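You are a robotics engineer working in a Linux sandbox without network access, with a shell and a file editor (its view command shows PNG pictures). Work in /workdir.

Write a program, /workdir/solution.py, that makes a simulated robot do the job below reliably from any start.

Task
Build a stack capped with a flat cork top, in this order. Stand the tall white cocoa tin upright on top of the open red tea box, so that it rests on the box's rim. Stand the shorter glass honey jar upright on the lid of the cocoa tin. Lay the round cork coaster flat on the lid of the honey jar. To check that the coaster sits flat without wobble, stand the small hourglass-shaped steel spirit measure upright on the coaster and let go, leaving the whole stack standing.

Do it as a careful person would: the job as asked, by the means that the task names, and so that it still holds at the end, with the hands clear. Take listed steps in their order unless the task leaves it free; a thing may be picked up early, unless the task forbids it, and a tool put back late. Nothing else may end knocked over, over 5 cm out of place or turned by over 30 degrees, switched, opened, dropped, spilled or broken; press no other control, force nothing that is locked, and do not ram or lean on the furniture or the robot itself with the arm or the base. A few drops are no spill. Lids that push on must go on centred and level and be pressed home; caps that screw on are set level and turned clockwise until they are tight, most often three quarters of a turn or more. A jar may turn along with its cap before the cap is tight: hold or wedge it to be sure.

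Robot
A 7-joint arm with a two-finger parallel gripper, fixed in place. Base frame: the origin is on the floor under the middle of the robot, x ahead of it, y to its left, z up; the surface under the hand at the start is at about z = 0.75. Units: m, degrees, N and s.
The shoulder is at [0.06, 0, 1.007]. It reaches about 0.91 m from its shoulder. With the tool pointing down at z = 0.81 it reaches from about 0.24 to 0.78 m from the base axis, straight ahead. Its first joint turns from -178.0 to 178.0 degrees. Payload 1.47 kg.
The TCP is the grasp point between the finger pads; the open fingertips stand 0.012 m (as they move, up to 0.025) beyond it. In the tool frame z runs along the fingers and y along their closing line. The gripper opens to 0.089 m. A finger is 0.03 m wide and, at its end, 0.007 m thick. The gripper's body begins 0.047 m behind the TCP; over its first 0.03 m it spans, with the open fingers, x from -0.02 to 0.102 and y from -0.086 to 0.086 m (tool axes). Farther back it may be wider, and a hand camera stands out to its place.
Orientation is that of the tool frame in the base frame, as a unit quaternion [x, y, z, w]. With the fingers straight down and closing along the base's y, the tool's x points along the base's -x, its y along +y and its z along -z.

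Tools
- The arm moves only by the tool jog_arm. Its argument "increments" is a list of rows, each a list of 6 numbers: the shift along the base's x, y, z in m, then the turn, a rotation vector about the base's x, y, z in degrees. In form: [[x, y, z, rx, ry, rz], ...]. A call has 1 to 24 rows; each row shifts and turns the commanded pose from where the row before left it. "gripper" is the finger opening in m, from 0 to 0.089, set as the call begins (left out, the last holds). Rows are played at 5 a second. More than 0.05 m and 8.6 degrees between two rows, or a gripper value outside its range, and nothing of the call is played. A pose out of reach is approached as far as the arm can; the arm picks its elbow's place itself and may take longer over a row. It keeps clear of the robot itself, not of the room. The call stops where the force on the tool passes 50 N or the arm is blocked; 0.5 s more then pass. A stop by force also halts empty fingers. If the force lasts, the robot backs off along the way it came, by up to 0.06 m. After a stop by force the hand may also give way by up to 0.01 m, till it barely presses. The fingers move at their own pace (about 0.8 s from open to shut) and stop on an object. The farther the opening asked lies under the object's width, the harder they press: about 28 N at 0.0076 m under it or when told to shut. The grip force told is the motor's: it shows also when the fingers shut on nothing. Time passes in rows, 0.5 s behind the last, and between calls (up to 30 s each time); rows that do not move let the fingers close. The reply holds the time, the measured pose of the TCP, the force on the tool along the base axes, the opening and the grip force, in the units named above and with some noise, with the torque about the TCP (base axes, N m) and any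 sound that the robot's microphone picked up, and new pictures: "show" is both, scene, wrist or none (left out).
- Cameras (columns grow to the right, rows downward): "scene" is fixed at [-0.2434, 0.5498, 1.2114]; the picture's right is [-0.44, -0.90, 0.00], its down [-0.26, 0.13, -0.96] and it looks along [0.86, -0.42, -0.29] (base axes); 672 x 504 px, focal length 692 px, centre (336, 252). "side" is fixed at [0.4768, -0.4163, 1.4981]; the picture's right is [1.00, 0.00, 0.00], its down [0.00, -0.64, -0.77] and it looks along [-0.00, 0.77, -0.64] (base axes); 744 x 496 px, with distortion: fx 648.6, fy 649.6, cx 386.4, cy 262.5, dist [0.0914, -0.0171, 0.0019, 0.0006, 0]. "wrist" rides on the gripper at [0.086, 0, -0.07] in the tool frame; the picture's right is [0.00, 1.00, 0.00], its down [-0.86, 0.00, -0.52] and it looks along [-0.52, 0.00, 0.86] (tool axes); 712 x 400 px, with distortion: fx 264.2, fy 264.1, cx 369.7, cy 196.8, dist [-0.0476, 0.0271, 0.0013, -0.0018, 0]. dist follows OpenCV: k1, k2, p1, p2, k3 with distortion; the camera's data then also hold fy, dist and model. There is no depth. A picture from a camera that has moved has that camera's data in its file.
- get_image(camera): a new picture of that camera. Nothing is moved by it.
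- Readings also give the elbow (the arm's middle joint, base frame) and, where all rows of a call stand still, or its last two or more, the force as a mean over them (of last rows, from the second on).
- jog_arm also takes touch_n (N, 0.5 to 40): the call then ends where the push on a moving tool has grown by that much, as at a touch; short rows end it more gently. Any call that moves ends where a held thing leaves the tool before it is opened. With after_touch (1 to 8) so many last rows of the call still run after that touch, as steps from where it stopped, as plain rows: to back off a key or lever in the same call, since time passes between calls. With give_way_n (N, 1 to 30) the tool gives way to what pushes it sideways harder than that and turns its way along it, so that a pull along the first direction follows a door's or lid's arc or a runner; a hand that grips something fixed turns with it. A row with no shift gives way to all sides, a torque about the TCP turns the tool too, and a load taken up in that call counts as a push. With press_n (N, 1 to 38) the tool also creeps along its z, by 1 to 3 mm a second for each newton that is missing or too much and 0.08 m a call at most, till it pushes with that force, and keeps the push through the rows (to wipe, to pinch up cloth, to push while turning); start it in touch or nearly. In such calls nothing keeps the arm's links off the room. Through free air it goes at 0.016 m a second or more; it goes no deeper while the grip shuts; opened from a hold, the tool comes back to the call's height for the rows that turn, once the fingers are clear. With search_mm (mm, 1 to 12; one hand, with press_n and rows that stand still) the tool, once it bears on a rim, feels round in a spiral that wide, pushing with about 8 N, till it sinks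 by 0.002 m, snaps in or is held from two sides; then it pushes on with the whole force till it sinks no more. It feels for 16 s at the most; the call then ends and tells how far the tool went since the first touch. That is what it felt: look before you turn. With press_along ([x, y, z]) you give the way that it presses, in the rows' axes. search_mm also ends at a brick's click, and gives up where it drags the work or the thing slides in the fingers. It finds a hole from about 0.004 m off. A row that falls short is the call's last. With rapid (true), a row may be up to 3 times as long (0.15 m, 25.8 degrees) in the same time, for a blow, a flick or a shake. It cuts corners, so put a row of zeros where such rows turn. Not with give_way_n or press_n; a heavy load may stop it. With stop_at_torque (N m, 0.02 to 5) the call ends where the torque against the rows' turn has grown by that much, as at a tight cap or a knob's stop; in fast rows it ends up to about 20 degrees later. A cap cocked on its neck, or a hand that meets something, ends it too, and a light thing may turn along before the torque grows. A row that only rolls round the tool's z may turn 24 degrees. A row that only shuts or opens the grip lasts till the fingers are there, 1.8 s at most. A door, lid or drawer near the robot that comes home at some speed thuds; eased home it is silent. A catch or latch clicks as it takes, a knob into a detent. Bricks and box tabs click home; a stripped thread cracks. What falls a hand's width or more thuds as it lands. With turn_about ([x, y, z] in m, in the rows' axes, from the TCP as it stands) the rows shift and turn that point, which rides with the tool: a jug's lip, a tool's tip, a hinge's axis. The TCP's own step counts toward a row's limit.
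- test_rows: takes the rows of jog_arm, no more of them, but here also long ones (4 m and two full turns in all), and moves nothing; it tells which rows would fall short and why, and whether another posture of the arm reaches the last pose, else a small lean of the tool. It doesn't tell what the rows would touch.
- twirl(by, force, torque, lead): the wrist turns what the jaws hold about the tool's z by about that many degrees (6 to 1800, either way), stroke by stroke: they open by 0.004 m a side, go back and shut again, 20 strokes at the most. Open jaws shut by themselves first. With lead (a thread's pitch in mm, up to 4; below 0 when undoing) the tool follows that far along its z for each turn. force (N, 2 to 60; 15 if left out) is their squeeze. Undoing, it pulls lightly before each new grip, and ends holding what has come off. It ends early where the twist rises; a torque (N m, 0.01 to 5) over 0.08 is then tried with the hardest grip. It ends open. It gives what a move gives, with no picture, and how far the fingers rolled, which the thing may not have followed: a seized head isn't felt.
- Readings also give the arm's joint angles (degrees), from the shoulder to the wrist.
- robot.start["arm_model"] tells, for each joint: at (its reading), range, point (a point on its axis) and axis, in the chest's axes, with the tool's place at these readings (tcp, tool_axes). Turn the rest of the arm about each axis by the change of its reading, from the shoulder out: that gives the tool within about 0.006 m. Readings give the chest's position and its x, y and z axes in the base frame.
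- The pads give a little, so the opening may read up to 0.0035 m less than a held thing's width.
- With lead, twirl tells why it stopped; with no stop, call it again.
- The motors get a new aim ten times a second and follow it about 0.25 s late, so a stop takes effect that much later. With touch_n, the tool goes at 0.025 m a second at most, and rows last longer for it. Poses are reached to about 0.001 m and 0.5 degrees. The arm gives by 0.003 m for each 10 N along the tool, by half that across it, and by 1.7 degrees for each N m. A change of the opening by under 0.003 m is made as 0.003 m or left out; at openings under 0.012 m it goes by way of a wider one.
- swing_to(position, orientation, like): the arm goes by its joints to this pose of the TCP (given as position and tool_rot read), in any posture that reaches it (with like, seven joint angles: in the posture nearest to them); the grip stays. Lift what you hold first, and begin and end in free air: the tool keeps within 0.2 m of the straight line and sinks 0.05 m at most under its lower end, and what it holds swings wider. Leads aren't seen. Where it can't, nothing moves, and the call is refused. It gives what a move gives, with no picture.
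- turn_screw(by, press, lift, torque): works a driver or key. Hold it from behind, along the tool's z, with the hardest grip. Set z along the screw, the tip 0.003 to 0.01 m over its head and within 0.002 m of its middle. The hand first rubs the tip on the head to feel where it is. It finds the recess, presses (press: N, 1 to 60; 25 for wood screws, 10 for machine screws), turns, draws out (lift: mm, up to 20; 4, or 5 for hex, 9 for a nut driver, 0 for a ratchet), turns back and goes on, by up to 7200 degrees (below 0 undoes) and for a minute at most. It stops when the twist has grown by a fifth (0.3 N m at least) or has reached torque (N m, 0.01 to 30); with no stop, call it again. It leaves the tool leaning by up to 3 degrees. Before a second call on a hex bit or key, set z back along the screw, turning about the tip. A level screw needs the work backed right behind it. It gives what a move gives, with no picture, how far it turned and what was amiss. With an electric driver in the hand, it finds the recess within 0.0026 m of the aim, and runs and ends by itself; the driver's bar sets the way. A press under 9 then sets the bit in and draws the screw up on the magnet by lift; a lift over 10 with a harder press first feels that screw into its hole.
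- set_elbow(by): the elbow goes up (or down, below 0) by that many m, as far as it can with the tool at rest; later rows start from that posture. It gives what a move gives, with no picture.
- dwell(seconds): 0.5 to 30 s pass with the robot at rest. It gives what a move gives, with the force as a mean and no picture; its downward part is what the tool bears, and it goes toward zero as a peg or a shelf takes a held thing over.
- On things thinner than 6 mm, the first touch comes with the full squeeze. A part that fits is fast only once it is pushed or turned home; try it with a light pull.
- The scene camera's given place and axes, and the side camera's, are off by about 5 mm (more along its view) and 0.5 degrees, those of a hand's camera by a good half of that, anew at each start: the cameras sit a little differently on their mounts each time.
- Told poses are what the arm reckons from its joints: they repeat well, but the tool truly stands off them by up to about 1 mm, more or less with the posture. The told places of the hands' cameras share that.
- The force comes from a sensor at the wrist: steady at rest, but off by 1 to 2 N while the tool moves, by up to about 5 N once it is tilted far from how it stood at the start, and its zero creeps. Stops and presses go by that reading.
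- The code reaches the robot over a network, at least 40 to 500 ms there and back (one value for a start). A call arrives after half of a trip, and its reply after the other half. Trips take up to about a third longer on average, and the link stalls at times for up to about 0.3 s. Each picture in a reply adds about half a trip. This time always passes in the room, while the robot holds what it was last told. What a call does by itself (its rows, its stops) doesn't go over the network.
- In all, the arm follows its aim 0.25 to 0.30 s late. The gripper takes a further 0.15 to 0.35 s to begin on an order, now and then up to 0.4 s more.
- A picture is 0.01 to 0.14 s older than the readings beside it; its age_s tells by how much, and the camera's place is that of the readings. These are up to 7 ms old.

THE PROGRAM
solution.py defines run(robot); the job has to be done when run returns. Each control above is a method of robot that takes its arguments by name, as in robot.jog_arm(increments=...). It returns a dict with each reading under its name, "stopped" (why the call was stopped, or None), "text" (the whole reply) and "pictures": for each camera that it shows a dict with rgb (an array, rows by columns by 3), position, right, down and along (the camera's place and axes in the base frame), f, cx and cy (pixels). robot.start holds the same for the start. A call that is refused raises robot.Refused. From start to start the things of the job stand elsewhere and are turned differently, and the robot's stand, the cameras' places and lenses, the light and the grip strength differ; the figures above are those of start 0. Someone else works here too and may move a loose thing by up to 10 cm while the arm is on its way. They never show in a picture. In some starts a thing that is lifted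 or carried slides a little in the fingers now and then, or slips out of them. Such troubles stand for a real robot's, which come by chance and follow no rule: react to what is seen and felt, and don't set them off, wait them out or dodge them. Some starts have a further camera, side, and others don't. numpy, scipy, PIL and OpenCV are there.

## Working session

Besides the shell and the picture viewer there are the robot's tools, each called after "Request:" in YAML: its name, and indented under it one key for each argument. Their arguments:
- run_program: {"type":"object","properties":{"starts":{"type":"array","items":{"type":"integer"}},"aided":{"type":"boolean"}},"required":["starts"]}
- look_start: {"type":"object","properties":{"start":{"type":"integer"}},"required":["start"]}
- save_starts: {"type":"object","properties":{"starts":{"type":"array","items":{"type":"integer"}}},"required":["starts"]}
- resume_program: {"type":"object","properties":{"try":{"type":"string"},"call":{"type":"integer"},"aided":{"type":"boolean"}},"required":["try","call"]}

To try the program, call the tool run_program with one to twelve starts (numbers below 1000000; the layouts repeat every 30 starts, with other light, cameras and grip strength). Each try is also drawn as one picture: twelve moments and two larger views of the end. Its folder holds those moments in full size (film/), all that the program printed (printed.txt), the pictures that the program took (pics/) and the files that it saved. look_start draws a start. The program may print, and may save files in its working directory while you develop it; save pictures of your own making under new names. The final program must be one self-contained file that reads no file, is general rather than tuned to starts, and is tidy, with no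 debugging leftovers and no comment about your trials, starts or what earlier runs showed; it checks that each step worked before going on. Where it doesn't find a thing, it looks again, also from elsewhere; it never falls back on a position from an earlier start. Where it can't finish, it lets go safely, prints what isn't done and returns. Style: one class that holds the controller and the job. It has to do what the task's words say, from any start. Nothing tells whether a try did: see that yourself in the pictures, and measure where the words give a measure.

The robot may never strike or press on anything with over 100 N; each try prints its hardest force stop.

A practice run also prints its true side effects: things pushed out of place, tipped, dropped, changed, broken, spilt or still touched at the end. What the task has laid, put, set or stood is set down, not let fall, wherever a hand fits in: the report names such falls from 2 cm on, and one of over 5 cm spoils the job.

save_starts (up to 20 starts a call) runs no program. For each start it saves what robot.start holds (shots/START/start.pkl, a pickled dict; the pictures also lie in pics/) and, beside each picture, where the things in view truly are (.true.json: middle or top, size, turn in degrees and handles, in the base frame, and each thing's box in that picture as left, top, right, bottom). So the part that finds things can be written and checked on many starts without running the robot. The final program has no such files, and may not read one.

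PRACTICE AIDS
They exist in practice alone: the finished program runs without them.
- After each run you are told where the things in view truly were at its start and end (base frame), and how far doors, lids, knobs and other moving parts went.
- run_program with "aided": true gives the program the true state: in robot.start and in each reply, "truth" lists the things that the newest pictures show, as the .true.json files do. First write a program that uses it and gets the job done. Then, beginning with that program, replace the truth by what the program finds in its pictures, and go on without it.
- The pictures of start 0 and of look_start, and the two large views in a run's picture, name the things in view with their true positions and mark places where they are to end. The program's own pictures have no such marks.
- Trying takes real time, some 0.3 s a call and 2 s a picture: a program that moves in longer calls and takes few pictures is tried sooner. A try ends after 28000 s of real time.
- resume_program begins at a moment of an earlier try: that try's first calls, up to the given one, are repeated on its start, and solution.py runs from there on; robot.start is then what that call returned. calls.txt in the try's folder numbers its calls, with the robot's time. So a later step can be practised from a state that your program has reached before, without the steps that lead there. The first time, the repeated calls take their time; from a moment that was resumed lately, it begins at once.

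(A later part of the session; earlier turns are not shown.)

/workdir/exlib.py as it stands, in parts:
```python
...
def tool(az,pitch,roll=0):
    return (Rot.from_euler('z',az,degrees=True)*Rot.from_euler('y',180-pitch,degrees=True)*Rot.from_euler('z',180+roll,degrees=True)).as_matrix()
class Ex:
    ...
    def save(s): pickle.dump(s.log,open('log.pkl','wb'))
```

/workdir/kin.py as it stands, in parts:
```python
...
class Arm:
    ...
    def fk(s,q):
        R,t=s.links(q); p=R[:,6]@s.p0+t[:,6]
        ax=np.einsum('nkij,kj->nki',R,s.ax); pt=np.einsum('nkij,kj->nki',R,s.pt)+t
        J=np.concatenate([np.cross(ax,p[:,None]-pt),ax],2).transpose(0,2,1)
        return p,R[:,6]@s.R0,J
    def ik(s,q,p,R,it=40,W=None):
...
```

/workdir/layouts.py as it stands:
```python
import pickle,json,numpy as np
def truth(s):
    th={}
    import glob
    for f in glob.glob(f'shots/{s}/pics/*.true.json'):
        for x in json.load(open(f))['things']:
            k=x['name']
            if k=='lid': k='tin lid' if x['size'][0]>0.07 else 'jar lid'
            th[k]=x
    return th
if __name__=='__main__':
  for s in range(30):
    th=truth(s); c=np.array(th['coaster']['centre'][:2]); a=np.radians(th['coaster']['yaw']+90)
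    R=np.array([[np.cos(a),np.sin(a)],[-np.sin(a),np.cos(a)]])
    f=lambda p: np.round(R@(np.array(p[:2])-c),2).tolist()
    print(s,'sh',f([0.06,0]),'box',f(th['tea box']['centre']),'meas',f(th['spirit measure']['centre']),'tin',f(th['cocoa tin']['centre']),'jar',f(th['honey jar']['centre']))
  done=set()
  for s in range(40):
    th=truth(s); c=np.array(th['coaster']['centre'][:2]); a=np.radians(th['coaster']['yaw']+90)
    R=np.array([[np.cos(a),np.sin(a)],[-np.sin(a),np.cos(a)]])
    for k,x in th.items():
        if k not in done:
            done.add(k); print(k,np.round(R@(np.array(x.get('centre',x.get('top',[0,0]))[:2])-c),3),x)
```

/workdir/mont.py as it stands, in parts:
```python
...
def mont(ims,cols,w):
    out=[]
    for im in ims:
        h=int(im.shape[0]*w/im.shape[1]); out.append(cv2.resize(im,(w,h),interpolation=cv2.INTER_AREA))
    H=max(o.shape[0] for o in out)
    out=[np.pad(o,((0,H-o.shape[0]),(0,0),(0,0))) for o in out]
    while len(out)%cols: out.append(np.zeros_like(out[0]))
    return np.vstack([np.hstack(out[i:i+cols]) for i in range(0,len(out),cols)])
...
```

View /workdir/view/a.jpg

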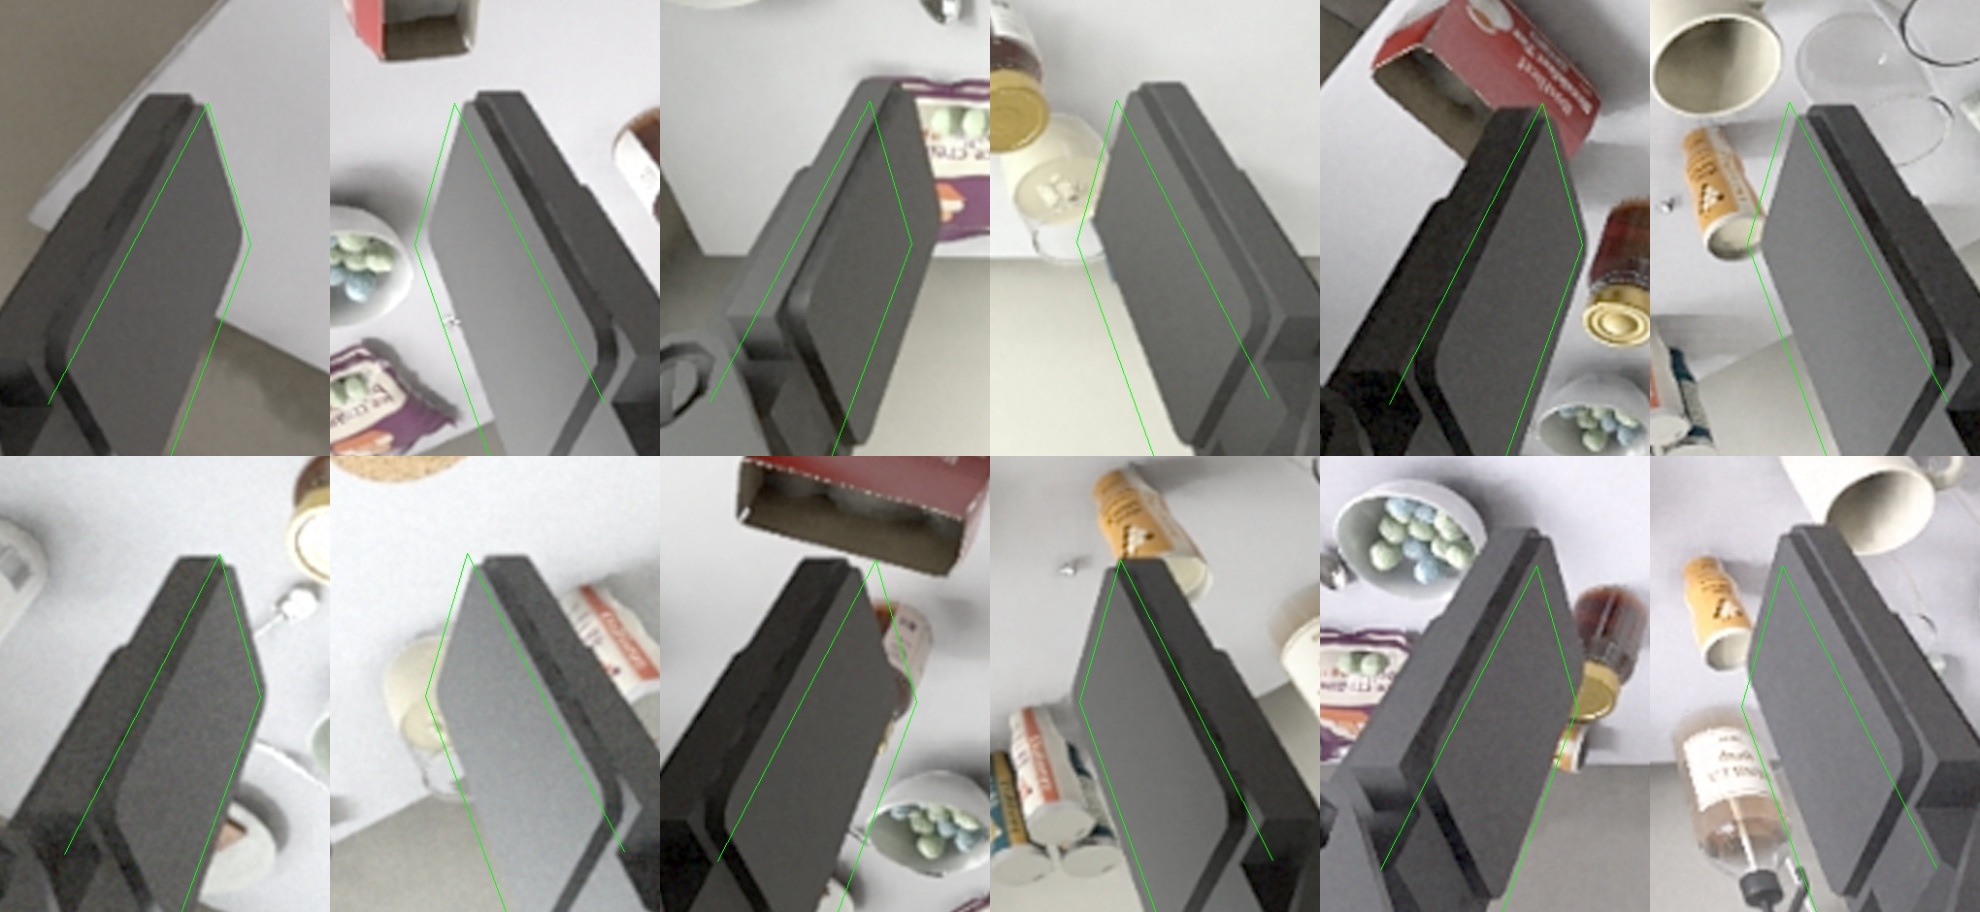

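```bash
cd /workdir; cat > t5.py <<'E'
from kin import *; import pickle
log=[r for _,r in pickle.load(open('runs/003_start0/log.pkl','rb'))]
for r in log:
    if 'wrist' in r.get('pictures',{}):
        c=r['pictures']['wrist']; R=Rot.from_quat(r['tool_rot']).as_matrix(); p=np.array(r['position'])
        print(np.round(R.T@(c['position']-p),4),np.round(R.T@c['along'],4),np.round(R.T@c['right'],4))
E
python3 t5.py
cat > solution.py <<'E'
import sys,os
sys.path.insert(0,'/workdir')
from exlib import *
from kin import *
def run(robot):
    e=Ex(robot); a=Arm(robot.start)
    th={t['name']:t for t in robot.start['truth']}
    S=np.array([.06,0])
    azs=[np.degrees(np.arctan2(th[k]['centre'][1],th[k]['centre'][0]-.06)) for k in th if k in('cocoa tin','tea box','honey jar','coaster','spirit measure')]
    lo,hi=min(azs),max(azs)
    def swing(p,R,az):
        q,err=a.ik(np.radians([az,0,0,90,0,70,0]),p,R,60)
        return robot.swing_to(position=list(p),orientation=Rot.from_matrix(R).as_quat().tolist(),like=np.degrees(q[0]).tolist())
    def shot(tag):
        r=robot.jog_arm(increments=[[0]*6],show='wrist'); e.log.append((tag,r))
    p=np.array(robot.start['position']); az=np.degrees(np.arctan2(p[1],p[0]-.06))
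    swing([p[0],p[1],1.18],tool(az,0),az)
    for az,r,pitch in [(hi,.52,28),((lo+hi)/2,.6,31),(lo,.52,28),(lo,.36,40),((lo+hi)/2,.33,36),(hi,.36,40)]:
        swing([.06+r*np.cos(np.radians(az)),r*np.sin(np.radians(az)),1.14],tool(az,pitch),az); shot('survey')
    for k in ('spirit measure','coaster','tea box','honey jar','cocoa tin'):
        c=np.array(th[k]['centre']); az=np.degrees(np.arctan2(c[1],c[0]-.06)); r=np.linalg.norm(c[:2]-S)
        R=tool(az,31); top=th[k]['foot_top_z'][1]
        p=np.array([c[0],c[1],max(top+.1,.96)])-R[:,2]*[1,1,0]*(.074+max(0,r-.75)*2)
        swing(p,R,az); shot(k)
    if r<.68:
        for roll in (0,-90,90):
            swing([c[0],c[1],.93],tool(az,0,roll),az); shot('tin%d'%roll)
    e.log.append(('start',robot.start))
    e.save()
E
```

```text
[ 0.0857 -0.0012 -0.069 ] [-5.174e-01  7.000e-04  8.558e-01] [ 2.e-04  1.e+00 -7.e-04]
[ 0.0853 -0.0008 -0.0693] [-5.166e-01 -8.000e-04  8.562e-01] [-1.8e-03  1.0e+00 -2.0e-04]
[ 0.0858 -0.0011 -0.0692] [-0.5178 -0.0009  0.8556] [-1.6e-03  1.0e+00  1.0e-04]
[ 0.0858 -0.001  -0.0692] [-5.171e-01 -5.000e-04  8.560e-01] [-1.4e-03  1.0e+00 -3.0e-04]
[ 0.0855 -0.0009 -0.069 ] [-5.179e-01 -4.000e-04  8.554e-01] [-1.3e-03  1.0e+00 -4.0e-04]
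[ 0.0857 -0.001  -0.069 ] [-0.5178 -0.0014  0.8555] [-0.001  1.     0.001]
[ 0.0857 -0.001  -0.069 ] [-5.180e-01 -3.000e-04  8.554e-01] [-1.6e-03  1.0e+00 -7.0e-04]
[ 0.0855 -0.0009 -0.0691] [-5.176e-01 -5.000e-04  8.556e-01] [-1.5e-03  1.0e+00 -4.0e-04]
[ 0.0857 -0.0011 -0.069 ] [-5.174e-01 -6.000e-04  8.557e-01] [-1.7e-03  1.0e+00 -3.0e-04]
[ 0.0858 -0.0013 -0.0688] [-0.5173  0.0009  0.8557] [ 1.e-03  1.e+00 -4.e-04]
[ 0.0857 -0.0013 -0.0694] [-0.5166  0.0009  0.8562] [ 4.e-04  1.e+00 -8.e-04]
[ 0.086  -0.0012 -0.0692] [-5.167e-01 -2.000e-04  8.561e-01] [-1.6e-03  1.0e+00 -7.0e-04]
[ 0.086  -0.0012 -0.0692] [-0.518   0.      0.8554] [5.e-04 1.e+00 2.e-04]
[ 0.0862 -0.0012 -0.0692] [-0.5164  0.0014  0.8563] [-1.0e-04  1.0e+00 -1.6e-03]
[ 0.086  -0.0015 -0.0694] [-0.5179  0.0011  0.8554] [ 1.4e-03  1.0e+00 -4.0e-04]
[ 0.0856 -0.001  -0.0693] [-0.5168  0.0012  0.8561] [-3.000e-04  9.999e-01 -1.600e-03]
[ 0.0859 -0.0011 -0.0693] [-0.5178  0.0009  0.8554] [ 1.000e-04  9.999e-01 -9.000e-04]
[ 0.086  -0.0012 -0.0692] [-0.5186  0.0009  0.855 ] [ 7.e-04  1.e+00 -7.e-04]
```

Request:
run_program:
  starts: [1,2,5,6]
  aided: true

```text
start 1: the program crashed; ended at 14 s after 8 calls; force stops 0; side effects: none; picture: runs/006_start1/film.png
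truly, at the start (base frame, m): cocoa tin middle [0.401, -0.404, 0.813], turned 10.0 degrees; tea box middle [0.393, -0.209, 0.789], turned 90.0 degrees; honey jar middle [0.688, -0.081, 0.798], turned 176.0 degrees; lid middle [0.401, -0.404, 0.87], turned 10.0 degrees; coaster middle [0.55, 0.12, 0.815], turned -90.0 degrees; lid middle [0.688, -0.081, 0.842], turned 176.0 degrees; spirit measure middle [0.479, -0.009, 0.794], turned 170.0 degrees; blue ice cream ball middle [0.563, -0.27, 0.779], turned -10.0 degrees; green ice cream ball middle [0.581, -0.238, 0.779], turned -50.0 degrees; blue ice cream ball middle [0.58, -0.258, 0.767], turned 110.0 degrees; green ice cream ball middle [0.618, -0.238, 0.779], turned -90.0 degrees; green ice cream ball middle [0.578, -0.283, 0.767], turned 150.0 degrees; green ice cream ball middle [0.6, -0.245, 0.767], turned 70.0 degrees; small bowl middle [0.6, -0.27, 0.773], turned -90.0 degrees; bar spoon middle [0.475, -0.36, 0.754], turned 88.0 degrees; green ice cream ball middle [0.6, -0.27, 0.767], turned -90.0 degrees
truly, at the end (base frame, m): cocoa tin middle [0.401, -0.404, 0.813], turned 10.0 degrees; tea box middle [0.393, -0.209, 0.789], turned 90.0 degrees; honey jar middle [0.688, -0.081, 0.798], turned 176.0 degrees; lid middle [0.401, -0.404, 0.87], turned 10.0 degrees; coaster middle [0.55, 0.12, 0.815], turned -90.0 degrees; lid middle [0.688, -0.081, 0.842], turned 176.0 degrees; spirit measure middle [0.479, -0.009, 0.794], turned 170.0 degrees; bar spoon middle [0.475, -0.36, 0.754], turned 88.0 degrees; blue ice cream ball middle [0.563, -0.27, 0.779], turned -10.0 degrees; cocoa biscuit middle [0.555, -0.509, 0.761], turned -90.0 degrees; green ice cream ball middle [0.578, -0.283, 0.767], turned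 150.0 degrees; green ice cream ball middle [0.618, -0.302, 0.779], turned -170.0 degrees; green ice cream ball middle [0.581, -0.238, 0.779], turned -50.0 degrees; green ice cream ball middle [0.599, -0.295, 0.767], turned -50.0 degrees; blue ice cream ball middle [0.58, -0.258, 0.767], turned 110.0 degrees; small bowl middle [0.6, -0.27, 0.773], turned -90.0 degrees
truly, parts that move: dial turns from 0 (shut) to 355 (open) degrees: 0 at the start, 0 to 0 on the way, 0 at the end; syrup pump slides from 0 (shut) to 13 (open) mm: -0 at the start, -0 to -0 on the way, -0 at the end
Traceback (most recent call last):
  File "solution.py", line 19, in run
    swing([.06+r*np.cos(np.radians(az)),r*np.sin(np.radians(az)),1.14],tool(az,pitch),az); shot('survey')
    ~~~~~^^^^^^^^^^^^^^^^^^^^^^^^^^^^^^^^^^^^^^^^^^^^^^^^^^^^^^^^^^^^^^^^^^^^^^^^^^^^^^^^
  File "solution.py", line 13, in swing
    return robot.swing_to(position=list(p),orientation=Rot.from_matrix(R).as_quat().tolist(),like=np.degrees(q[0]).tolist())
           ~~~~~~~~~~~~~~^^^^^^^^^^^^^^^^^^^^^^^^^^^^^^^^^^^^^^^^^^^^^^^^^^^^^^^^^^^^^^^^^^^^^^^^^^^^^^^^^^^^^^^^^^^^^^^^^^^
Refused: it found no way there; nothing moved

start 2: the program ran to its end; ended at 40 s after 29 calls; force stops 0; side effects: none; picture: runs/006_start2/film.png
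truly, at the start (base frame, m): cocoa tin middle [0.475, 0.174, 0.813], turned 144.0 degrees; tea box middle [0.342, 0.204, 0.789], turned 30.0 degrees; honey jar middle [0.528, 0.279, 0.798], turned 96.0 degrees; lid middle [0.475, 0.174, 0.87], turned 144.0 degrees; coaster middle [0.481, 0.438, 0.815], turned -45.0 degrees; lid middle [0.528, 0.279, 0.842], turned 96.0 degrees; spirit measure middle [0.155, 0.482, 0.794], turned 14.0 degrees; paper straw middle [0.136, 0.745, 0.858], turned -39.0 degrees; paper straw middle [0.081, 0.76, 0.858], turned -170.0 degrees; paper straw middle [0.142, 0.756, 0.858], turned -5.0 degrees; paper straw middle [0.082, 0.769, 0.858], turned 179.0 degrees; paper straw middle [0.143, 0.766, 0.858], turned 8.0 degrees; mug middle [0.265, 0.612, 0.797], turned 155.0 degrees; paper straw middle [0.141, 0.775, 0.858], turned 19.0 degrees; tall glass middle [0.205, 0.7, 0.825], turned -45.0 degrees; paper straw middle [0.136, 0.783, 0.858], turned 31.0 degrees
truly, at the end (base frame, m): cocoa tin middle [0.475, 0.174, 0.813], turned 144.0 degrees; tea box middle [0.342, 0.204, 0.789], turned 30.0 degrees; honey jar middle [0.528, 0.279, 0.798], turned 96.0 degrees; lid middle [0.475, 0.174, 0.87], turned 144.0 degrees; coaster middle [0.481, 0.438, 0.815], turned -45.0 degrees; lid middle [0.528, 0.279, 0.842], turned 96.0 degrees; spirit measure middle [0.155, 0.482, 0.794], turned 14.0 degrees; dial middle [0.481, 0.438, 0.798], turned to 0.0 degrees (shut 0.0, open 355.0); kitchen timer middle [0.481, 0.438, 0.767], turned -45.0 degrees; green ice cream ball middle [0.756, 0.207, 0.779], turned -5.0 degrees; blue ice cream ball middle [0.766, 0.172, 0.779], turned 35.0 degrees; blue ice cream ball middle [0.77, 0.192, 0.767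], turned 155.0 degrees; bar spoon middle [0.767, 0.046, 0.754], turned 133.0 degrees; green ice cream ball middle [0.774, 0.215, 0.767], turned 115.0 degrees; green ice cream ball middle [0.782, 0.234, 0.779], turned -45.0 degrees; green ice cream ball middle [0.786, 0.173, 0.767], turned -165.0 degrees
truly, parts that move: dial turns from 0 (shut) to 355 (open) degrees: 0 at the start, 0 to 0 on the way, 0 at the end

start 5: the program crashed; ended at 14 s after 8 calls; force stops 0; side effects: none; picture: runs/006_start5/film.png
truly, at the start (base frame, m): cocoa tin middle [0.389, -0.219, 0.813], turned 174.0 degrees; tea box middle [0.349, 0.109, 0.789], turned 13.0 degrees; honey jar middle [0.763, 0.014, 0.798], turned 64.0 degrees; lid middle [0.389, -0.219, 0.87], turned 174.0 degrees; coaster middle [0.6, 0.27, 0.815], turned -90.0 degrees; lid middle [0.763, 0.014, 0.842], turned 64.0 degrees; spirit measure middle [0.338, 0.228, 0.794], turned -12.0 degrees
truly, at the end (base frame, m): cocoa tin middle [0.389, -0.219, 0.813], turned 174.0 degrees; tea box middle [0.349, 0.109, 0.789], turned 13.0 degrees; honey jar middle [0.763, 0.014, 0.798], turned 64.0 degrees; lid middle [0.389, -0.219, 0.87], turned 174.0 degrees; coaster middle [0.6, 0.27, 0.815], turned -90.0 degrees; lid middle [0.763, 0.014, 0.842], turned 64.0 degrees; spirit measure middle [0.338, 0.228, 0.794], turned -12.0 degrees; cocoa biscuit middle [0.605, -0.359, 0.761], turned -90.0 degrees; bar spoon middle [0.525, -0.21, 0.754], turned 88.0 degrees; cocoa biscuit middle [0.605, -0.411, 0.761], turned -86.0 degrees; cocoa biscuit middle [0.645, -0.359, 0.761], turned -94.0 degrees; side plate middle [0.625, -0.385, 0.76], turned -90.0 degrees; blue ice cream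 ball middle [0.613, -0.12, 0.779], turned -10.0 degrees; window handle middle [0.246, -0.599, 1.287], turned to 0.0 degrees (shut 0.0, open 90.0); green ice cream ball middle [0.668, -0.152, 0.779], turned -170.0 degrees; cocoa biscuit middle [0.645, -0.411, 0.761], turned -86.0 degrees
truly, parts that move: dial turns from 0 (shut) to 355 (open) degrees: 0 at the start, 0 to 0 on the way, 0 at the end; window handle turns from 0 (shut) to 90 (open) degrees: 0 at the start, 0 to 0 on the way, 0 at the end
Traceback (most recent call last):
  File "solution.py", line 19, in run
    swing([.06+r*np.cos(np.radians(az)),r*np.sin(np.radians(az)),1.14],tool(az,pitch),az); shot('survey')
    ~~~~~^^^^^^^^^^^^^^^^^^^^^^^^^^^^^^^^^^^^^^^^^^^^^^^^^^^^^^^^^^^^^^^^^^^^^^^^^^^^^^^^
  File "solution.py", line 13, in swing
    return robot.swing_to(position=list(p),orientation=Rot.from_matrix(R).as_quat().tolist(),like=np.degrees(q[0]).tolist())
           ~~~~~~~~~~~~~~^^^^^^^^^^^^^^^^^^^^^^^^^^^^^^^^^^^^^^^^^^^^^^^^^^^^^^^^^^^^^^^^^^^^^^^^^^^^^^^^^^^^^^^^^^^^^^^^^^^
Refused: it found no way there; nothing moved

start 6: the program ran to its end; ended at 44 s after 23 calls; force stops 0; side effects: none; picture: runs/006_start6/film.png
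truly, at the start (base frame, m): cocoa tin middle [0.807, -0.067, 0.813], turned -123.0 degrees; tea box middle [0.487, 0.195, 0.789], turned 158.0 degrees; honey jar middle [0.727, 0.06, 0.798], turned -54.0 degrees; lid middle [0.807, -0.067, 0.87], turned -123.0 degrees; coaster middle [0.551, 0.439, 0.815], turned -45.0 degrees; lid middle [0.727, 0.06, 0.842], turned -54.0 degrees; spirit measure middle [0.45, 0.552, 0.794], turned 26.0 degrees; dial middle [0.551, 0.439, 0.798], turned to 0.0 degrees (shut 0.0, open 355.0); kitchen timer middle [0.551, 0.439, 0.767], turned -45.0 degrees
truly, at the end (base frame, m): cocoa tin middle [0.807, -0.067, 0.813], turned -123.0 degrees; tea box middle [0.487, 0.195, 0.789], turned 158.0 degrees; honey jar middle [0.727, 0.06, 0.798], turned -54.0 degrees; lid middle [0.807, -0.067, 0.87], turned -123.0 degrees; coaster middle [0.551, 0.439, 0.815], turned -45.0 degrees; lid middle [0.727, 0.06, 0.842], turned -54.0 degrees; spirit measure middle [0.45, 0.552, 0.794], turned 26.0 degrees; bar spoon middle [0.838, 0.046, 0.754], turned 133.0 degrees; blue ice cream ball middle [0.836, 0.172, 0.779], turned 35.0 degrees; cocoa biscuit middle [1.0, -0.002, 0.761], turned -45.0 degrees; green ice cream ball middle [0.857, 0.174, 0.767], turned -165.0 degrees; blue ice cream ball middle [0.84, 0.193, 0.767], turned 155.0 degrees; green ice cream ball middle [0.879, 0.18, 0.767], turned -5.0 degrees; green ice cream ball middle [0.827, 0.207, 0.779], turned -5.0 degrees; green ice cream ball middle [0.898, 0.188, 0.779], turned -125.0 degrees; cocoa biscuit middle [1.037, -0.039, 0.761], turned -41.0 degrees
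truly, parts that move: dial turns from 0 (shut) to 355 (open) degrees: 0 at the start, 0 to 0 on the way, 0 at the end
```

```bash
cd /workdir; cat > t5.py <<'E'
from kin import *; import pickle
for f in ['006_start2','006_start6']:
  log=[r for _,r in pickle.load(open(f'runs/{f}/log.pkl','rb'))]
  a=Arm(log[-1])
  for r in log[::2]:
        c=r['pictures']['wrist']; R=Rot.from_quat(r['tool_rot']).as_matrix(); p=np.array(r['position'])
        print(np.round(1000*(c['position']-p-R@[.086,0,-.07]),1),np.round(1000*(a.fk(np.radians(r['joint angles']))[0][0]-p),1))
E
python3 t5.py
python3 - <<'E'
s=open('/workdir/solution.py').read()
s=s.replace("(lo,.36,40),((lo+hi)/2,.33,36),(hi,.36,40)","(lo,.36 if lo>-5 else .44,36),((lo+hi)/2,.33 if lo+hi>0 else .43,33),(hi,.36,38)")
s=s.replace("        return robot.swing_to(position=list(p),orientation=Rot.from_matrix(R).as_quat().tolist(),like=np.degrees(q[0]).tolist())","        try: robot.swing_to(position=list(p),orientation=Rot.from_matrix(R).as_quat().tolist(),like=np.degrees(q[0]).tolist())\n        except robot.Refused: print('refused',np.degrees(q[0]).round())")
open('/workdir/solution.py','w').write(s)
E
```

```text
[-0.5 -0.9 -0.5] [ 0.2 -0.   0.5]
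[-0.4 -0.9 -0.7] [ 0.  -0.6 -0.2]
[-0.4 -1.2 -0.8] [ 0.5 -0.1 -0.3]
[-0.7 -1.  -0.7] [ 0.8 -0.4 -0.2]
[-0.3 -1.  -0.8] [ 0.3 -0.1  0. ]
[-0.1 -1.2 -0.5] [ 0.5  0.2 -0. ]
[-0.9 -0.8 -0.9] [0.1 0.5 0. ]
[-0.9 -1.1 -0.7] [1.  0.1 0.7]
[ 1.  -0.3 -0.4] [-0.   0.   0.2]
[ 1.5 -0.8 -0.8] [ 0.4 -0.3  0.5]
[ 1.1 -0.3 -0.5] [ 0.1 -0.1  0.4]
[ 1.  -0.3 -0.6] [-0.1 -0.2 -0. ]
[ 1.  -0.6 -0.5] [-0.3  0.6 -0.2]
[ 0.9 -0.7 -0.3] [-0.3 -0.1  0.4]
```

Request:
run_program:
  starts: [1,5,7,8,11,25,26,28]
  aided: true

```text
start 1: the program ran to its end; ended at 47 s after 29 calls; force stops 0; side effects: none; picture: runs/007_start1/film.png
truly, at the start (base frame, m): cocoa tin middle [0.401, -0.404, 0.813], turned 10.0 degrees; tea box middle [0.393, -0.209, 0.789], turned 90.0 degrees; honey jar middle [0.688, -0.081, 0.798], turned 176.0 degrees; lid middle [0.401, -0.404, 0.87], turned 10.0 degrees; coaster middle [0.55, 0.12, 0.815], turned -90.0 degrees; lid middle [0.688, -0.081, 0.842], turned 176.0 degrees; spirit measure middle [0.479, -0.009, 0.794], turned 170.0 degrees; blue ice cream ball middle [0.563, -0.27, 0.779], turned -10.0 degrees; green ice cream ball middle [0.581, -0.238, 0.779], turned -50.0 degrees; blue ice cream ball middle [0.58, -0.258, 0.767], turned 110.0 degrees; green ice cream ball middle [0.618, -0.238, 0.779], turned -90.0 degrees; green ice cream ball middle [0.578, -0.283, 0.767], turned 150.0 degrees; green ice cream ball middle [0.6, -0.245, 0.767], turned 70.0 degrees; small bowl middle [0.6, -0.27, 0.773], turned -90.0 degrees; bar spoon middle [0.475, -0.36, 0.754], turned 88.0 degrees; green ice cream ball middle [0.6, -0.27, 0.767], turned -90.0 degrees
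truly, at the end (base frame, m): cocoa tin middle [0.401, -0.404, 0.813], turned 10.0 degrees; tea box middle [0.393, -0.209, 0.789], turned 90.0 degrees; honey jar middle [0.688, -0.081, 0.798], turned 176.0 degrees; lid middle [0.401, -0.404, 0.87], turned 10.0 degrees; coaster middle [0.55, 0.12, 0.815], turned -90.0 degrees; lid middle [0.688, -0.081, 0.842], turned 176.0 degrees; spirit measure middle [0.479, -0.009, 0.794], turned 170.0 degrees; bar spoon middle [0.475, -0.36, 0.754], turned 88.0 degrees; cocoa biscuit middle [0.555, -0.509, 0.761], turned -90.0 degrees; blue ice cream ball middle [0.563, -0.27, 0.779], turned -10.0 degrees; green ice cream ball middle [0.578, -0.283, 0.767], turned 150.0 degrees; cocoa biscuit middle [0.555, -0.561, 0.761], turned -86.0 degrees; cocoa biscuit middle [0.595, -0.509, 0.761], turned -94.0 degrees; side plate middle [0.575, -0.535, 0.76], turned -90.0 degrees; green ice cream ball middle [0.599, -0.295, 0.767], turned -50.0 degrees; blue ice cream ball middle [0.58, -0.258, 0.767], turned 110.0 degrees
truly, parts that move: dial turns from 0 (shut) to 355 (open) degrees: 0 at the start, 0 to 0 on the way, 0 at the end; syrup pump slides from 0 (shut) to 13 (open) mm: -0 at the start, -0 to -0 on the way, -0 at the end
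refused [-32. -44.   0. 167.   0.  26.   0.]

start 5: the program ran to its end; ended at 43 s after 29 calls; force stops 0; side effects: none; picture: runs/007_start5/film.png
truly, at the start (base frame, m): cocoa tin middle [0.389, -0.219, 0.813], turned 174.0 degrees; tea box middle [0.349, 0.109, 0.789], turned 13.0 degrees; honey jar middle [0.763, 0.014, 0.798], turned 64.0 degrees; lid middle [0.389, -0.219, 0.87], turned 174.0 degrees; coaster middle [0.6, 0.27, 0.815], turned -90.0 degrees; lid middle [0.763, 0.014, 0.842], turned 64.0 degrees; spirit measure middle [0.338, 0.228, 0.794], turned -12.0 degrees
truly, at the end (base frame, m): cocoa tin middle [0.389, -0.219, 0.813], turned 174.0 degrees; tea box middle [0.349, 0.109, 0.789], turned 13.0 degrees; honey jar middle [0.763, 0.014, 0.798], turned 64.0 degrees; lid middle [0.389, -0.219, 0.87], turned 174.0 degrees; coaster middle [0.6, 0.27, 0.815], turned -90.0 degrees; lid middle [0.763, 0.014, 0.842], turned 64.0 degrees; spirit measure middle [0.338, 0.228, 0.794], turned -12.0 degrees; bar spoon middle [0.525, -0.21, 0.754], turned 88.0 degrees; blue ice cream ball middle [0.613, -0.12, 0.779], turned -10.0 degrees; green ice cream ball middle [0.628, -0.133, 0.767], turned 150.0 degrees; cocoa biscuit middle [0.605, -0.359, 0.761], turned -90.0 degrees; blue ice cream ball middle [0.63, -0.108, 0.767], turned 110.0 degrees; green ice cream ball middle [0.631, -0.088, 0.779], turned -50.0 degrees; green ice cream ball middle [0.649, -0.145, 0.767], turned -50.0 degrees; small bowl middle [0.65, -0.12, 0.773], turned -90.0 degrees; green ice cream ball middle [0.65, -0.12, 0.767], turned -90.0 degrees
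truly, parts that move: dial turns from 0 (shut) to 355 (open) degrees: 0 at the start, 0 to 0 on the way, 0 at the end; window handle turns from 0 (shut) to 90 (open) degrees: 0 at the start, 0 to 0 on the way, 0 at the end
refused [-34. -45.   0. 165.  -0.  29.   0.]

start 7: the program ran to its end; ended at 52 s after 29 calls; force stops 0; side effects: none; picture: runs/007_start7/film.png
truly, at the start (base frame, m): cocoa tin middle [0.479, 0.074, 0.813], turned -114.0 degrees; tea box middle [0.463, 0.267, 0.789], turned -124.0 degrees; honey jar middle [0.701, 0.359, 0.798], turned 110.0 degrees; lid middle [0.479, 0.074, 0.87], turned -114.0 degrees; coaster middle [0.481, 0.438, 0.815], turned -45.0 degrees; lid middle [0.701, 0.359, 0.842], turned 110.0 degrees; spirit measure middle [0.113, 0.468, 0.794], turned -107.0 degrees; dial middle [0.481, 0.438, 0.798], turned to 0.0 degrees (shut 0.0, open 355.0); kitchen timer middle [0.481, 0.438, 0.767], turned -45.0 degrees; opened yoghurt bottle middle [0.435, 0.647, 0.799], turned 125.0 degrees; mug middle [0.265, 0.612, 0.797], turned 155.0 degrees
truly, at the end (base frame, m): cocoa tin middle [0.479, 0.074, 0.813], turned -114.0 degrees; tea box middle [0.463, 0.267, 0.789], turned -124.0 degrees; honey jar middle [0.701, 0.359, 0.798], turned 110.0 degrees; lid middle [0.479, 0.074, 0.87], turned -114.0 degrees; coaster middle [0.481, 0.438, 0.815], turned -45.0 degrees; lid middle [0.701, 0.359, 0.842], turned 110.0 degrees; spirit measure middle [0.113, 0.468, 0.794], turned -107.0 degrees; bar spoon middle [0.767, 0.046, 0.754], turned 133.0 degrees; blue ice cream ball middle [0.766, 0.172, 0.779], turned 35.0 degrees; green ice cream ball middle [0.756, 0.207, 0.779], turned -5.0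 degrees; blue ice cream ball middle [0.77, 0.192, 0.767], turned 155.0 degrees; green ice cream ball middle [0.786, 0.173, 0.767], turned -165.0 degrees; green ice cream ball middle [0.774, 0.215, 0.767], turned 115.0 degrees; small bowl middle [0.792, 0.198, 0.773], turned -45.0 degrees; green ice cream ball middle [0.782, 0.234, 0.779], turned -45.0 degrees; green ice cream ball middle [0.792, 0.198, 0.767], turned -45.0 degrees
truly, parts that move: dial turns from 0 (shut) to 355 (open) degrees: 0 at the start, 0 to 0 on the way, 0 at the end; syrup pump slides from 0 (shut) to 13 (open) mm: -0 at the start, -0 to -0 on the way, -0 at the end

start 8: the program ran to its end; ended at 49 s after 29 calls; force stops 0; side effects: none; picture: runs/007_start8/film.png
truly, at the start (base frame, m): cocoa tin middle [0.588, 0.173, 0.813], turned 71.0 degrees; tea box middle [0.336, 0.286, 0.789], turned 0.0 degrees; honey jar middle [0.678, 0.359, 0.798], turned 118.0 degrees; lid middle [0.588, 0.173, 0.87], turned 71.0 degrees; coaster middle [0.516, 0.474, 0.815], turned -45.0 degrees; lid middle [0.678, 0.359, 0.842], turned 118.0 degrees; spirit measure middle [0.469, 0.55, 0.794], turned 142.0 degrees
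truly, at the end (base frame, m): cocoa tin middle [0.588, 0.173, 0.813], turned 71.0 degrees; tea box middle [0.336, 0.286, 0.789], turned 0.0 degrees; honey jar middle [0.678, 0.359, 0.798], turned 118.0 degrees; lid middle [0.588, 0.173, 0.87], turned 71.0 degrees; coaster middle [0.516, 0.474, 0.815], turned -45.0 degrees; lid middle [0.678, 0.359, 0.842], turned 118.0 degrees; spirit measure middle [0.469, 0.55, 0.794], turned 142.0 degrees; green ice cream ball middle [0.791, 0.243, 0.779], turned -5.0 degrees; blue ice cream ball middle [0.801, 0.208, 0.779], turned 35.0 degrees; bar spoon middle [0.803, 0.082, 0.754], turned 133.0 degrees; blue ice cream ball middle [0.805, 0.228, 0.767], turned 155.0 degrees; green ice cream ball middle [0.81, 0.251, 0.767], turned 115.0 degrees; green ice cream ball middle [0.821, 0.209, 0.767], turned -165.0 degrees; green ice cream ball middle [0.818, 0.269, 0.779], turned -45.0 degrees; small bowl middle [0.827, 0.234, 0.773], turned -45.0 degrees; green ice cream ball middle [0.828, 0.234, 0.767], turned -45.0 degrees
truly, parts that move: dial turns from 0 (shut) to 355 (open) degrees: 0 at the start, 0 to 0 on the way, 0 at the end

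start 11: the program ran to its end; ended at 53 s after 29 calls; force stops 0; side effects: none; picture: runs/007_start11/film.png
truly, at the start (base frame, m): cocoa tin middle [0.571, 0.082, 0.813], turned 108.0 degrees; tea box middle [0.49, 0.319, 0.789], turned 118.0 degrees; honey jar middle [0.684, 0.36, 0.798], turned -116.0 degrees; lid middle [0.571, 0.082, 0.87], turned 108.0 degrees; coaster middle [0.551, 0.439, 0.815], turned -45.0 degrees; lid middle [0.684, 0.36, 0.842], turned -116.0 degrees; spirit measure middle [0.322, 0.373, 0.794], turned -18.0 degrees
truly, at the end (base frame, m): cocoa tin middle [0.571, 0.082, 0.813], turned 108.0 degrees; tea box middle [0.49, 0.319, 0.789], turned 118.0 degrees; honey jar middle [0.684, 0.36, 0.798], turned -116.0 degrees; lid middle [0.571, 0.082, 0.87], turned 108.0 degrees; coaster middle [0.551, 0.439, 0.815], turned -45.0 degrees; lid middle [0.684, 0.36, 0.842], turned -116.0 degrees; spirit measure middle [0.322, 0.373, 0.794], turned -18.0 degrees; bar spoon middle [0.838, 0.046, 0.754], turned 133.0 degrees; blue ice cream ball middle [0.836, 0.172, 0.779], turned 35.0 degrees; green ice cream ball middle [0.827, 0.207, 0.779], turned -5.0 degrees; blue ice cream ball middle [0.84, 0.193, 0.767], turned 155.0 degrees; green ice cream ball middle [0.857, 0.174, 0.767], turned -165.0 degrees; green ice cream ball middle [0.845, 0.216, 0.767], turned 115.0 degrees; small bowl middle [0.863, 0.198, 0.773], turned -45.0 degrees; green ice cream ball middle [0.853, 0.234, 0.779], turned -45.0 degrees; green ice cream ball middle [0.863, 0.198, 0.767], turned -45.0 degrees
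truly, parts that move: dial turns from 0 (shut) to 355 (open) degrees: 0 at the start, 0 to 0 on the way, 0 at the end

start 25: the program ran to its end; ended at 55 s after 29 calls; force stops 0; side effects: none; picture: runs/007_start25/film.png
truly, at the start (base frame, m): cocoa tin middle [0.325, 0.076, 0.813], turned 48.0 degrees; tea box middle [0.321, 0.386, 0.789], turned -119.0 degrees; honey jar middle [0.764, 0.213, 0.798], turned -54.0 degrees; lid middle [0.325, 0.076, 0.87], turned 48.0 degrees; coaster middle [0.55, 0.52, 0.815], turned -90.0 degrees; lid middle [0.764, 0.213, 0.842], turned -54.0 degrees; spirit measure middle [0.411, 0.521, 0.794], turned -51.0 degrees; bar spoon middle [0.475, 0.04, 0.754], turned 88.0 degrees; blue ice cream ball middle [0.563, 0.13, 0.779], turned -10.0 degrees; green ice cream ball middle [0.581, 0.162, 0.779], turned -50.0 degrees; green ice cream ball middle [0.578, 0.117, 0.767], turned 150.0 degrees; blue ice cream ball middle [0.58, 0.142, 0.767], turned 110.0 degrees; small bowl middle [0.6, 0.13, 0.773], turned -90.0 degrees; green ice cream ball middle [0.618, 0.098, 0.779], turned -170.0 degrees; green ice cream ball middle [0.599, 0.105, 0.767], turned -50.0 degrees; green ice cream ball middle [0.6, 0.13, 0.767], turned -90.0 degrees
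truly, at the end (base frame, m): cocoa tin middle [0.325, 0.076, 0.813], turned 48.0 degrees; tea box middle [0.321, 0.386, 0.789], turned -119.0 degrees; honey jar middle [0.764, 0.213, 0.798], turned -54.0 degrees; lid middle [0.325, 0.076, 0.87], turned 48.0 degrees; coaster middle [0.55, 0.52, 0.815], turned -90.0 degrees; lid middle [0.764, 0.213, 0.842], turned -54.0 degrees; spirit measure middle [0.411, 0.521, 0.794], turned -51.0 degrees; bar spoon middle [0.475, 0.04, 0.754], turned 88.0 degrees; blue ice cream ball middle [0.563, 0.13, 0.779], turned -10.0 degrees; green ice cream ball middle [0.578, 0.117, 0.767], turned 150.0 degrees; green ice cream ball middle [0.581, 0.162, 0.779], turned -50.0 degrees; blue ice cream ball middle [0.58, 0.142, 0.767], turned 110.0 degrees; green ice cream ball middle [0.599, 0.105, 0.767], turned -50.0 degrees; small bowl middle [0.6, 0.13, 0.773], turned -90.0 degrees; green ice cream ball middle [0.6, 0.13, 0.767], turned -90.0 degrees; green ice cream ball middle [0.6, 0.155, 0.767], turned 70.0 degrees
truly, parts that move: dial turns from 0 (shut) to 355 (open) degrees: 0 at the start, 0 to 0 on the way, 0 at the end

start 26: the program ran to its end; ended at 46 s after 29 calls; force stops 0; side effects: none; picture: runs/007_start26/film.png
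truly, at the start (base frame, m): cocoa tin middle [0.643, 0.029, 0.813], turned 48.0 degrees; tea box middle [0.353, 0.342, 0.789], turned -52.0 degrees; honey jar middle [0.677, 0.41, 0.798], turned -112.0 degrees; lid middle [0.643, 0.029, 0.87], turned 48.0 degrees; coaster middle [0.587, 0.474, 0.815], turned -45.0 degrees; lid middle [0.677, 0.41, 0.842], turned -112.0 degrees; spirit measure middle [0.473, 0.514, 0.794], turned 111.0 degrees
truly, at the end (base frame, m): cocoa tin middle [0.643, 0.029, 0.813], turned 48.0 degrees; tea box middle [0.353, 0.342, 0.789], turned -52.0 degrees; honey jar middle [0.677, 0.41, 0.798], turned -112.0 degrees; lid middle [0.643, 0.029, 0.87], turned 48.0 degrees; coaster middle [0.587, 0.474, 0.815], turned -45.0 degrees; lid middle [0.677, 0.41, 0.842], turned -112.0 degrees; spirit measure middle [0.473, 0.514, 0.794], turned 111.0 degrees; bar spoon middle [0.873, 0.082, 0.754], turned 133.0 degrees; blue ice cream ball middle [0.872, 0.208, 0.779], turned 35.0 degrees; green ice cream ball middle [0.862, 0.243, 0.779], turned -5.0 degrees; blue ice cream ball middle [0.876, 0.228, 0.767], turned 155.0 degrees; green ice cream ball middle [0.892, 0.209, 0.767], turned -165.0 degrees; green ice cream ball middle [0.88, 0.251, 0.767], turned 115.0 degrees; small bowl middle [0.898, 0.234, 0.773], turned -45.0 degrees; green ice cream ball middle [0.898, 0.234, 0.767], turned -45.0 degrees; green ice cream ball middle [0.915, 0.215, 0.767], turned -5.0 degrees
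truly, parts that move: dial turns from 0 (shut) to 355 (open) degrees: 0 at the start, 0 to 0 on the way, 0 at the end

start 28: the program ran to its end; ended at 49 s after 29 calls; force stops 0; side effects: none; picture: runs/007_start28/film.png
truly, at the start (base frame, m): cocoa tin middle [0.452, 0.195, 0.813], turned 157.0 degrees; tea box middle [0.699, 0.451, 0.789], turned -46.0 degrees; honey jar middle [0.663, 0.17, 0.798], turned 121.0 degrees; lid middle [0.452, 0.195, 0.87], turned 157.0 degrees; coaster middle [0.551, 0.509, 0.815], turned -45.0 degrees; lid middle [0.663, 0.17, 0.842], turned 121.0 degrees; spirit measure middle [0.352, 0.248, 0.794], turned 150.0 degrees
truly, at the end (base frame, m): cocoa tin middle [0.452, 0.195, 0.813], turned 157.0 degrees; tea box middle [0.699, 0.451, 0.789], turned -46.0 degrees; honey jar middle [0.663, 0.17, 0.798], turned 121.0 degrees; lid middle [0.452, 0.195, 0.87], turned 157.0 degrees; coaster middle [0.551, 0.509, 0.815], turned -45.0 degrees; lid middle [0.663, 0.17, 0.842], turned 121.0 degrees; spirit measure middle [0.352, 0.248, 0.794], turned 150.0 degrees; dial middle [0.551, 0.509, 0.798], turned to 0.0 degrees (shut 0.0, open 355.0); kitchen timer middle [0.551, 0.509, 0.767], turned -45.0 degrees; bar spoon middle [0.838, 0.117, 0.754], turned 133.0 degrees; green ice cream ball middle [0.827, 0.278, 0.779], turned -5.0 degrees; blue ice cream ball middle [0.836, 0.243, 0.779], turned 35.0 degrees; blue ice cream ball middle [0.84, 0.263, 0.767], turned 155.0 degrees; green ice cream ball middle [0.845, 0.286, 0.767], turned 115.0 degrees; green ice cream ball middle [0.857, 0.244, 0.767], turned -165.0 degrees; green ice cream ball middle [0.853, 0.305, 0.779], turned -45.0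 degrees
truly, parts that move: dial turns from 0 (shut) to 355 (open) degrees: 0 at the start, 0 to 0 on the way, 0 at the end
```

```bash
cd /workdir; cat > data.py <<'E'
import pickle,glob,numpy as np
from layouts import truth
RUNS=['007_start1','006_start2','007_start5','006_start6','007_start7','007_start8','007_start11','007_start25','007_start26','007_start28']
def load(f):
    log=pickle.load(open(f'/workdir/runs/{f}/log.pkl','rb'))
    return log[-1][1],log[:-1],truth(int(f.split('start')[1])%30)
E
python3 - <<'E'
from data import *; import cv2; from mont import mont
ims=[]
st,log,th=load('007_start8')
ims=[r['pictures']['wrist']['rgb'][:,:,::-1] for t,r in log][:12]
cv2.imwrite('view/a.jpg',mont(ims,3,660))
ims=[]
for f in RUNS:
    st,log,th=load(f)
    for t,r in log:
        if t=='spirit measure': ims.append(cv2.resize(r['pictures']['wrist']['rgb'][90:270,280:460,::-1],None,fx=2,fy=2))
cv2.imwrite('view/b.jpg',mont(ims,5,360))
E
```

```text
(no output)
```

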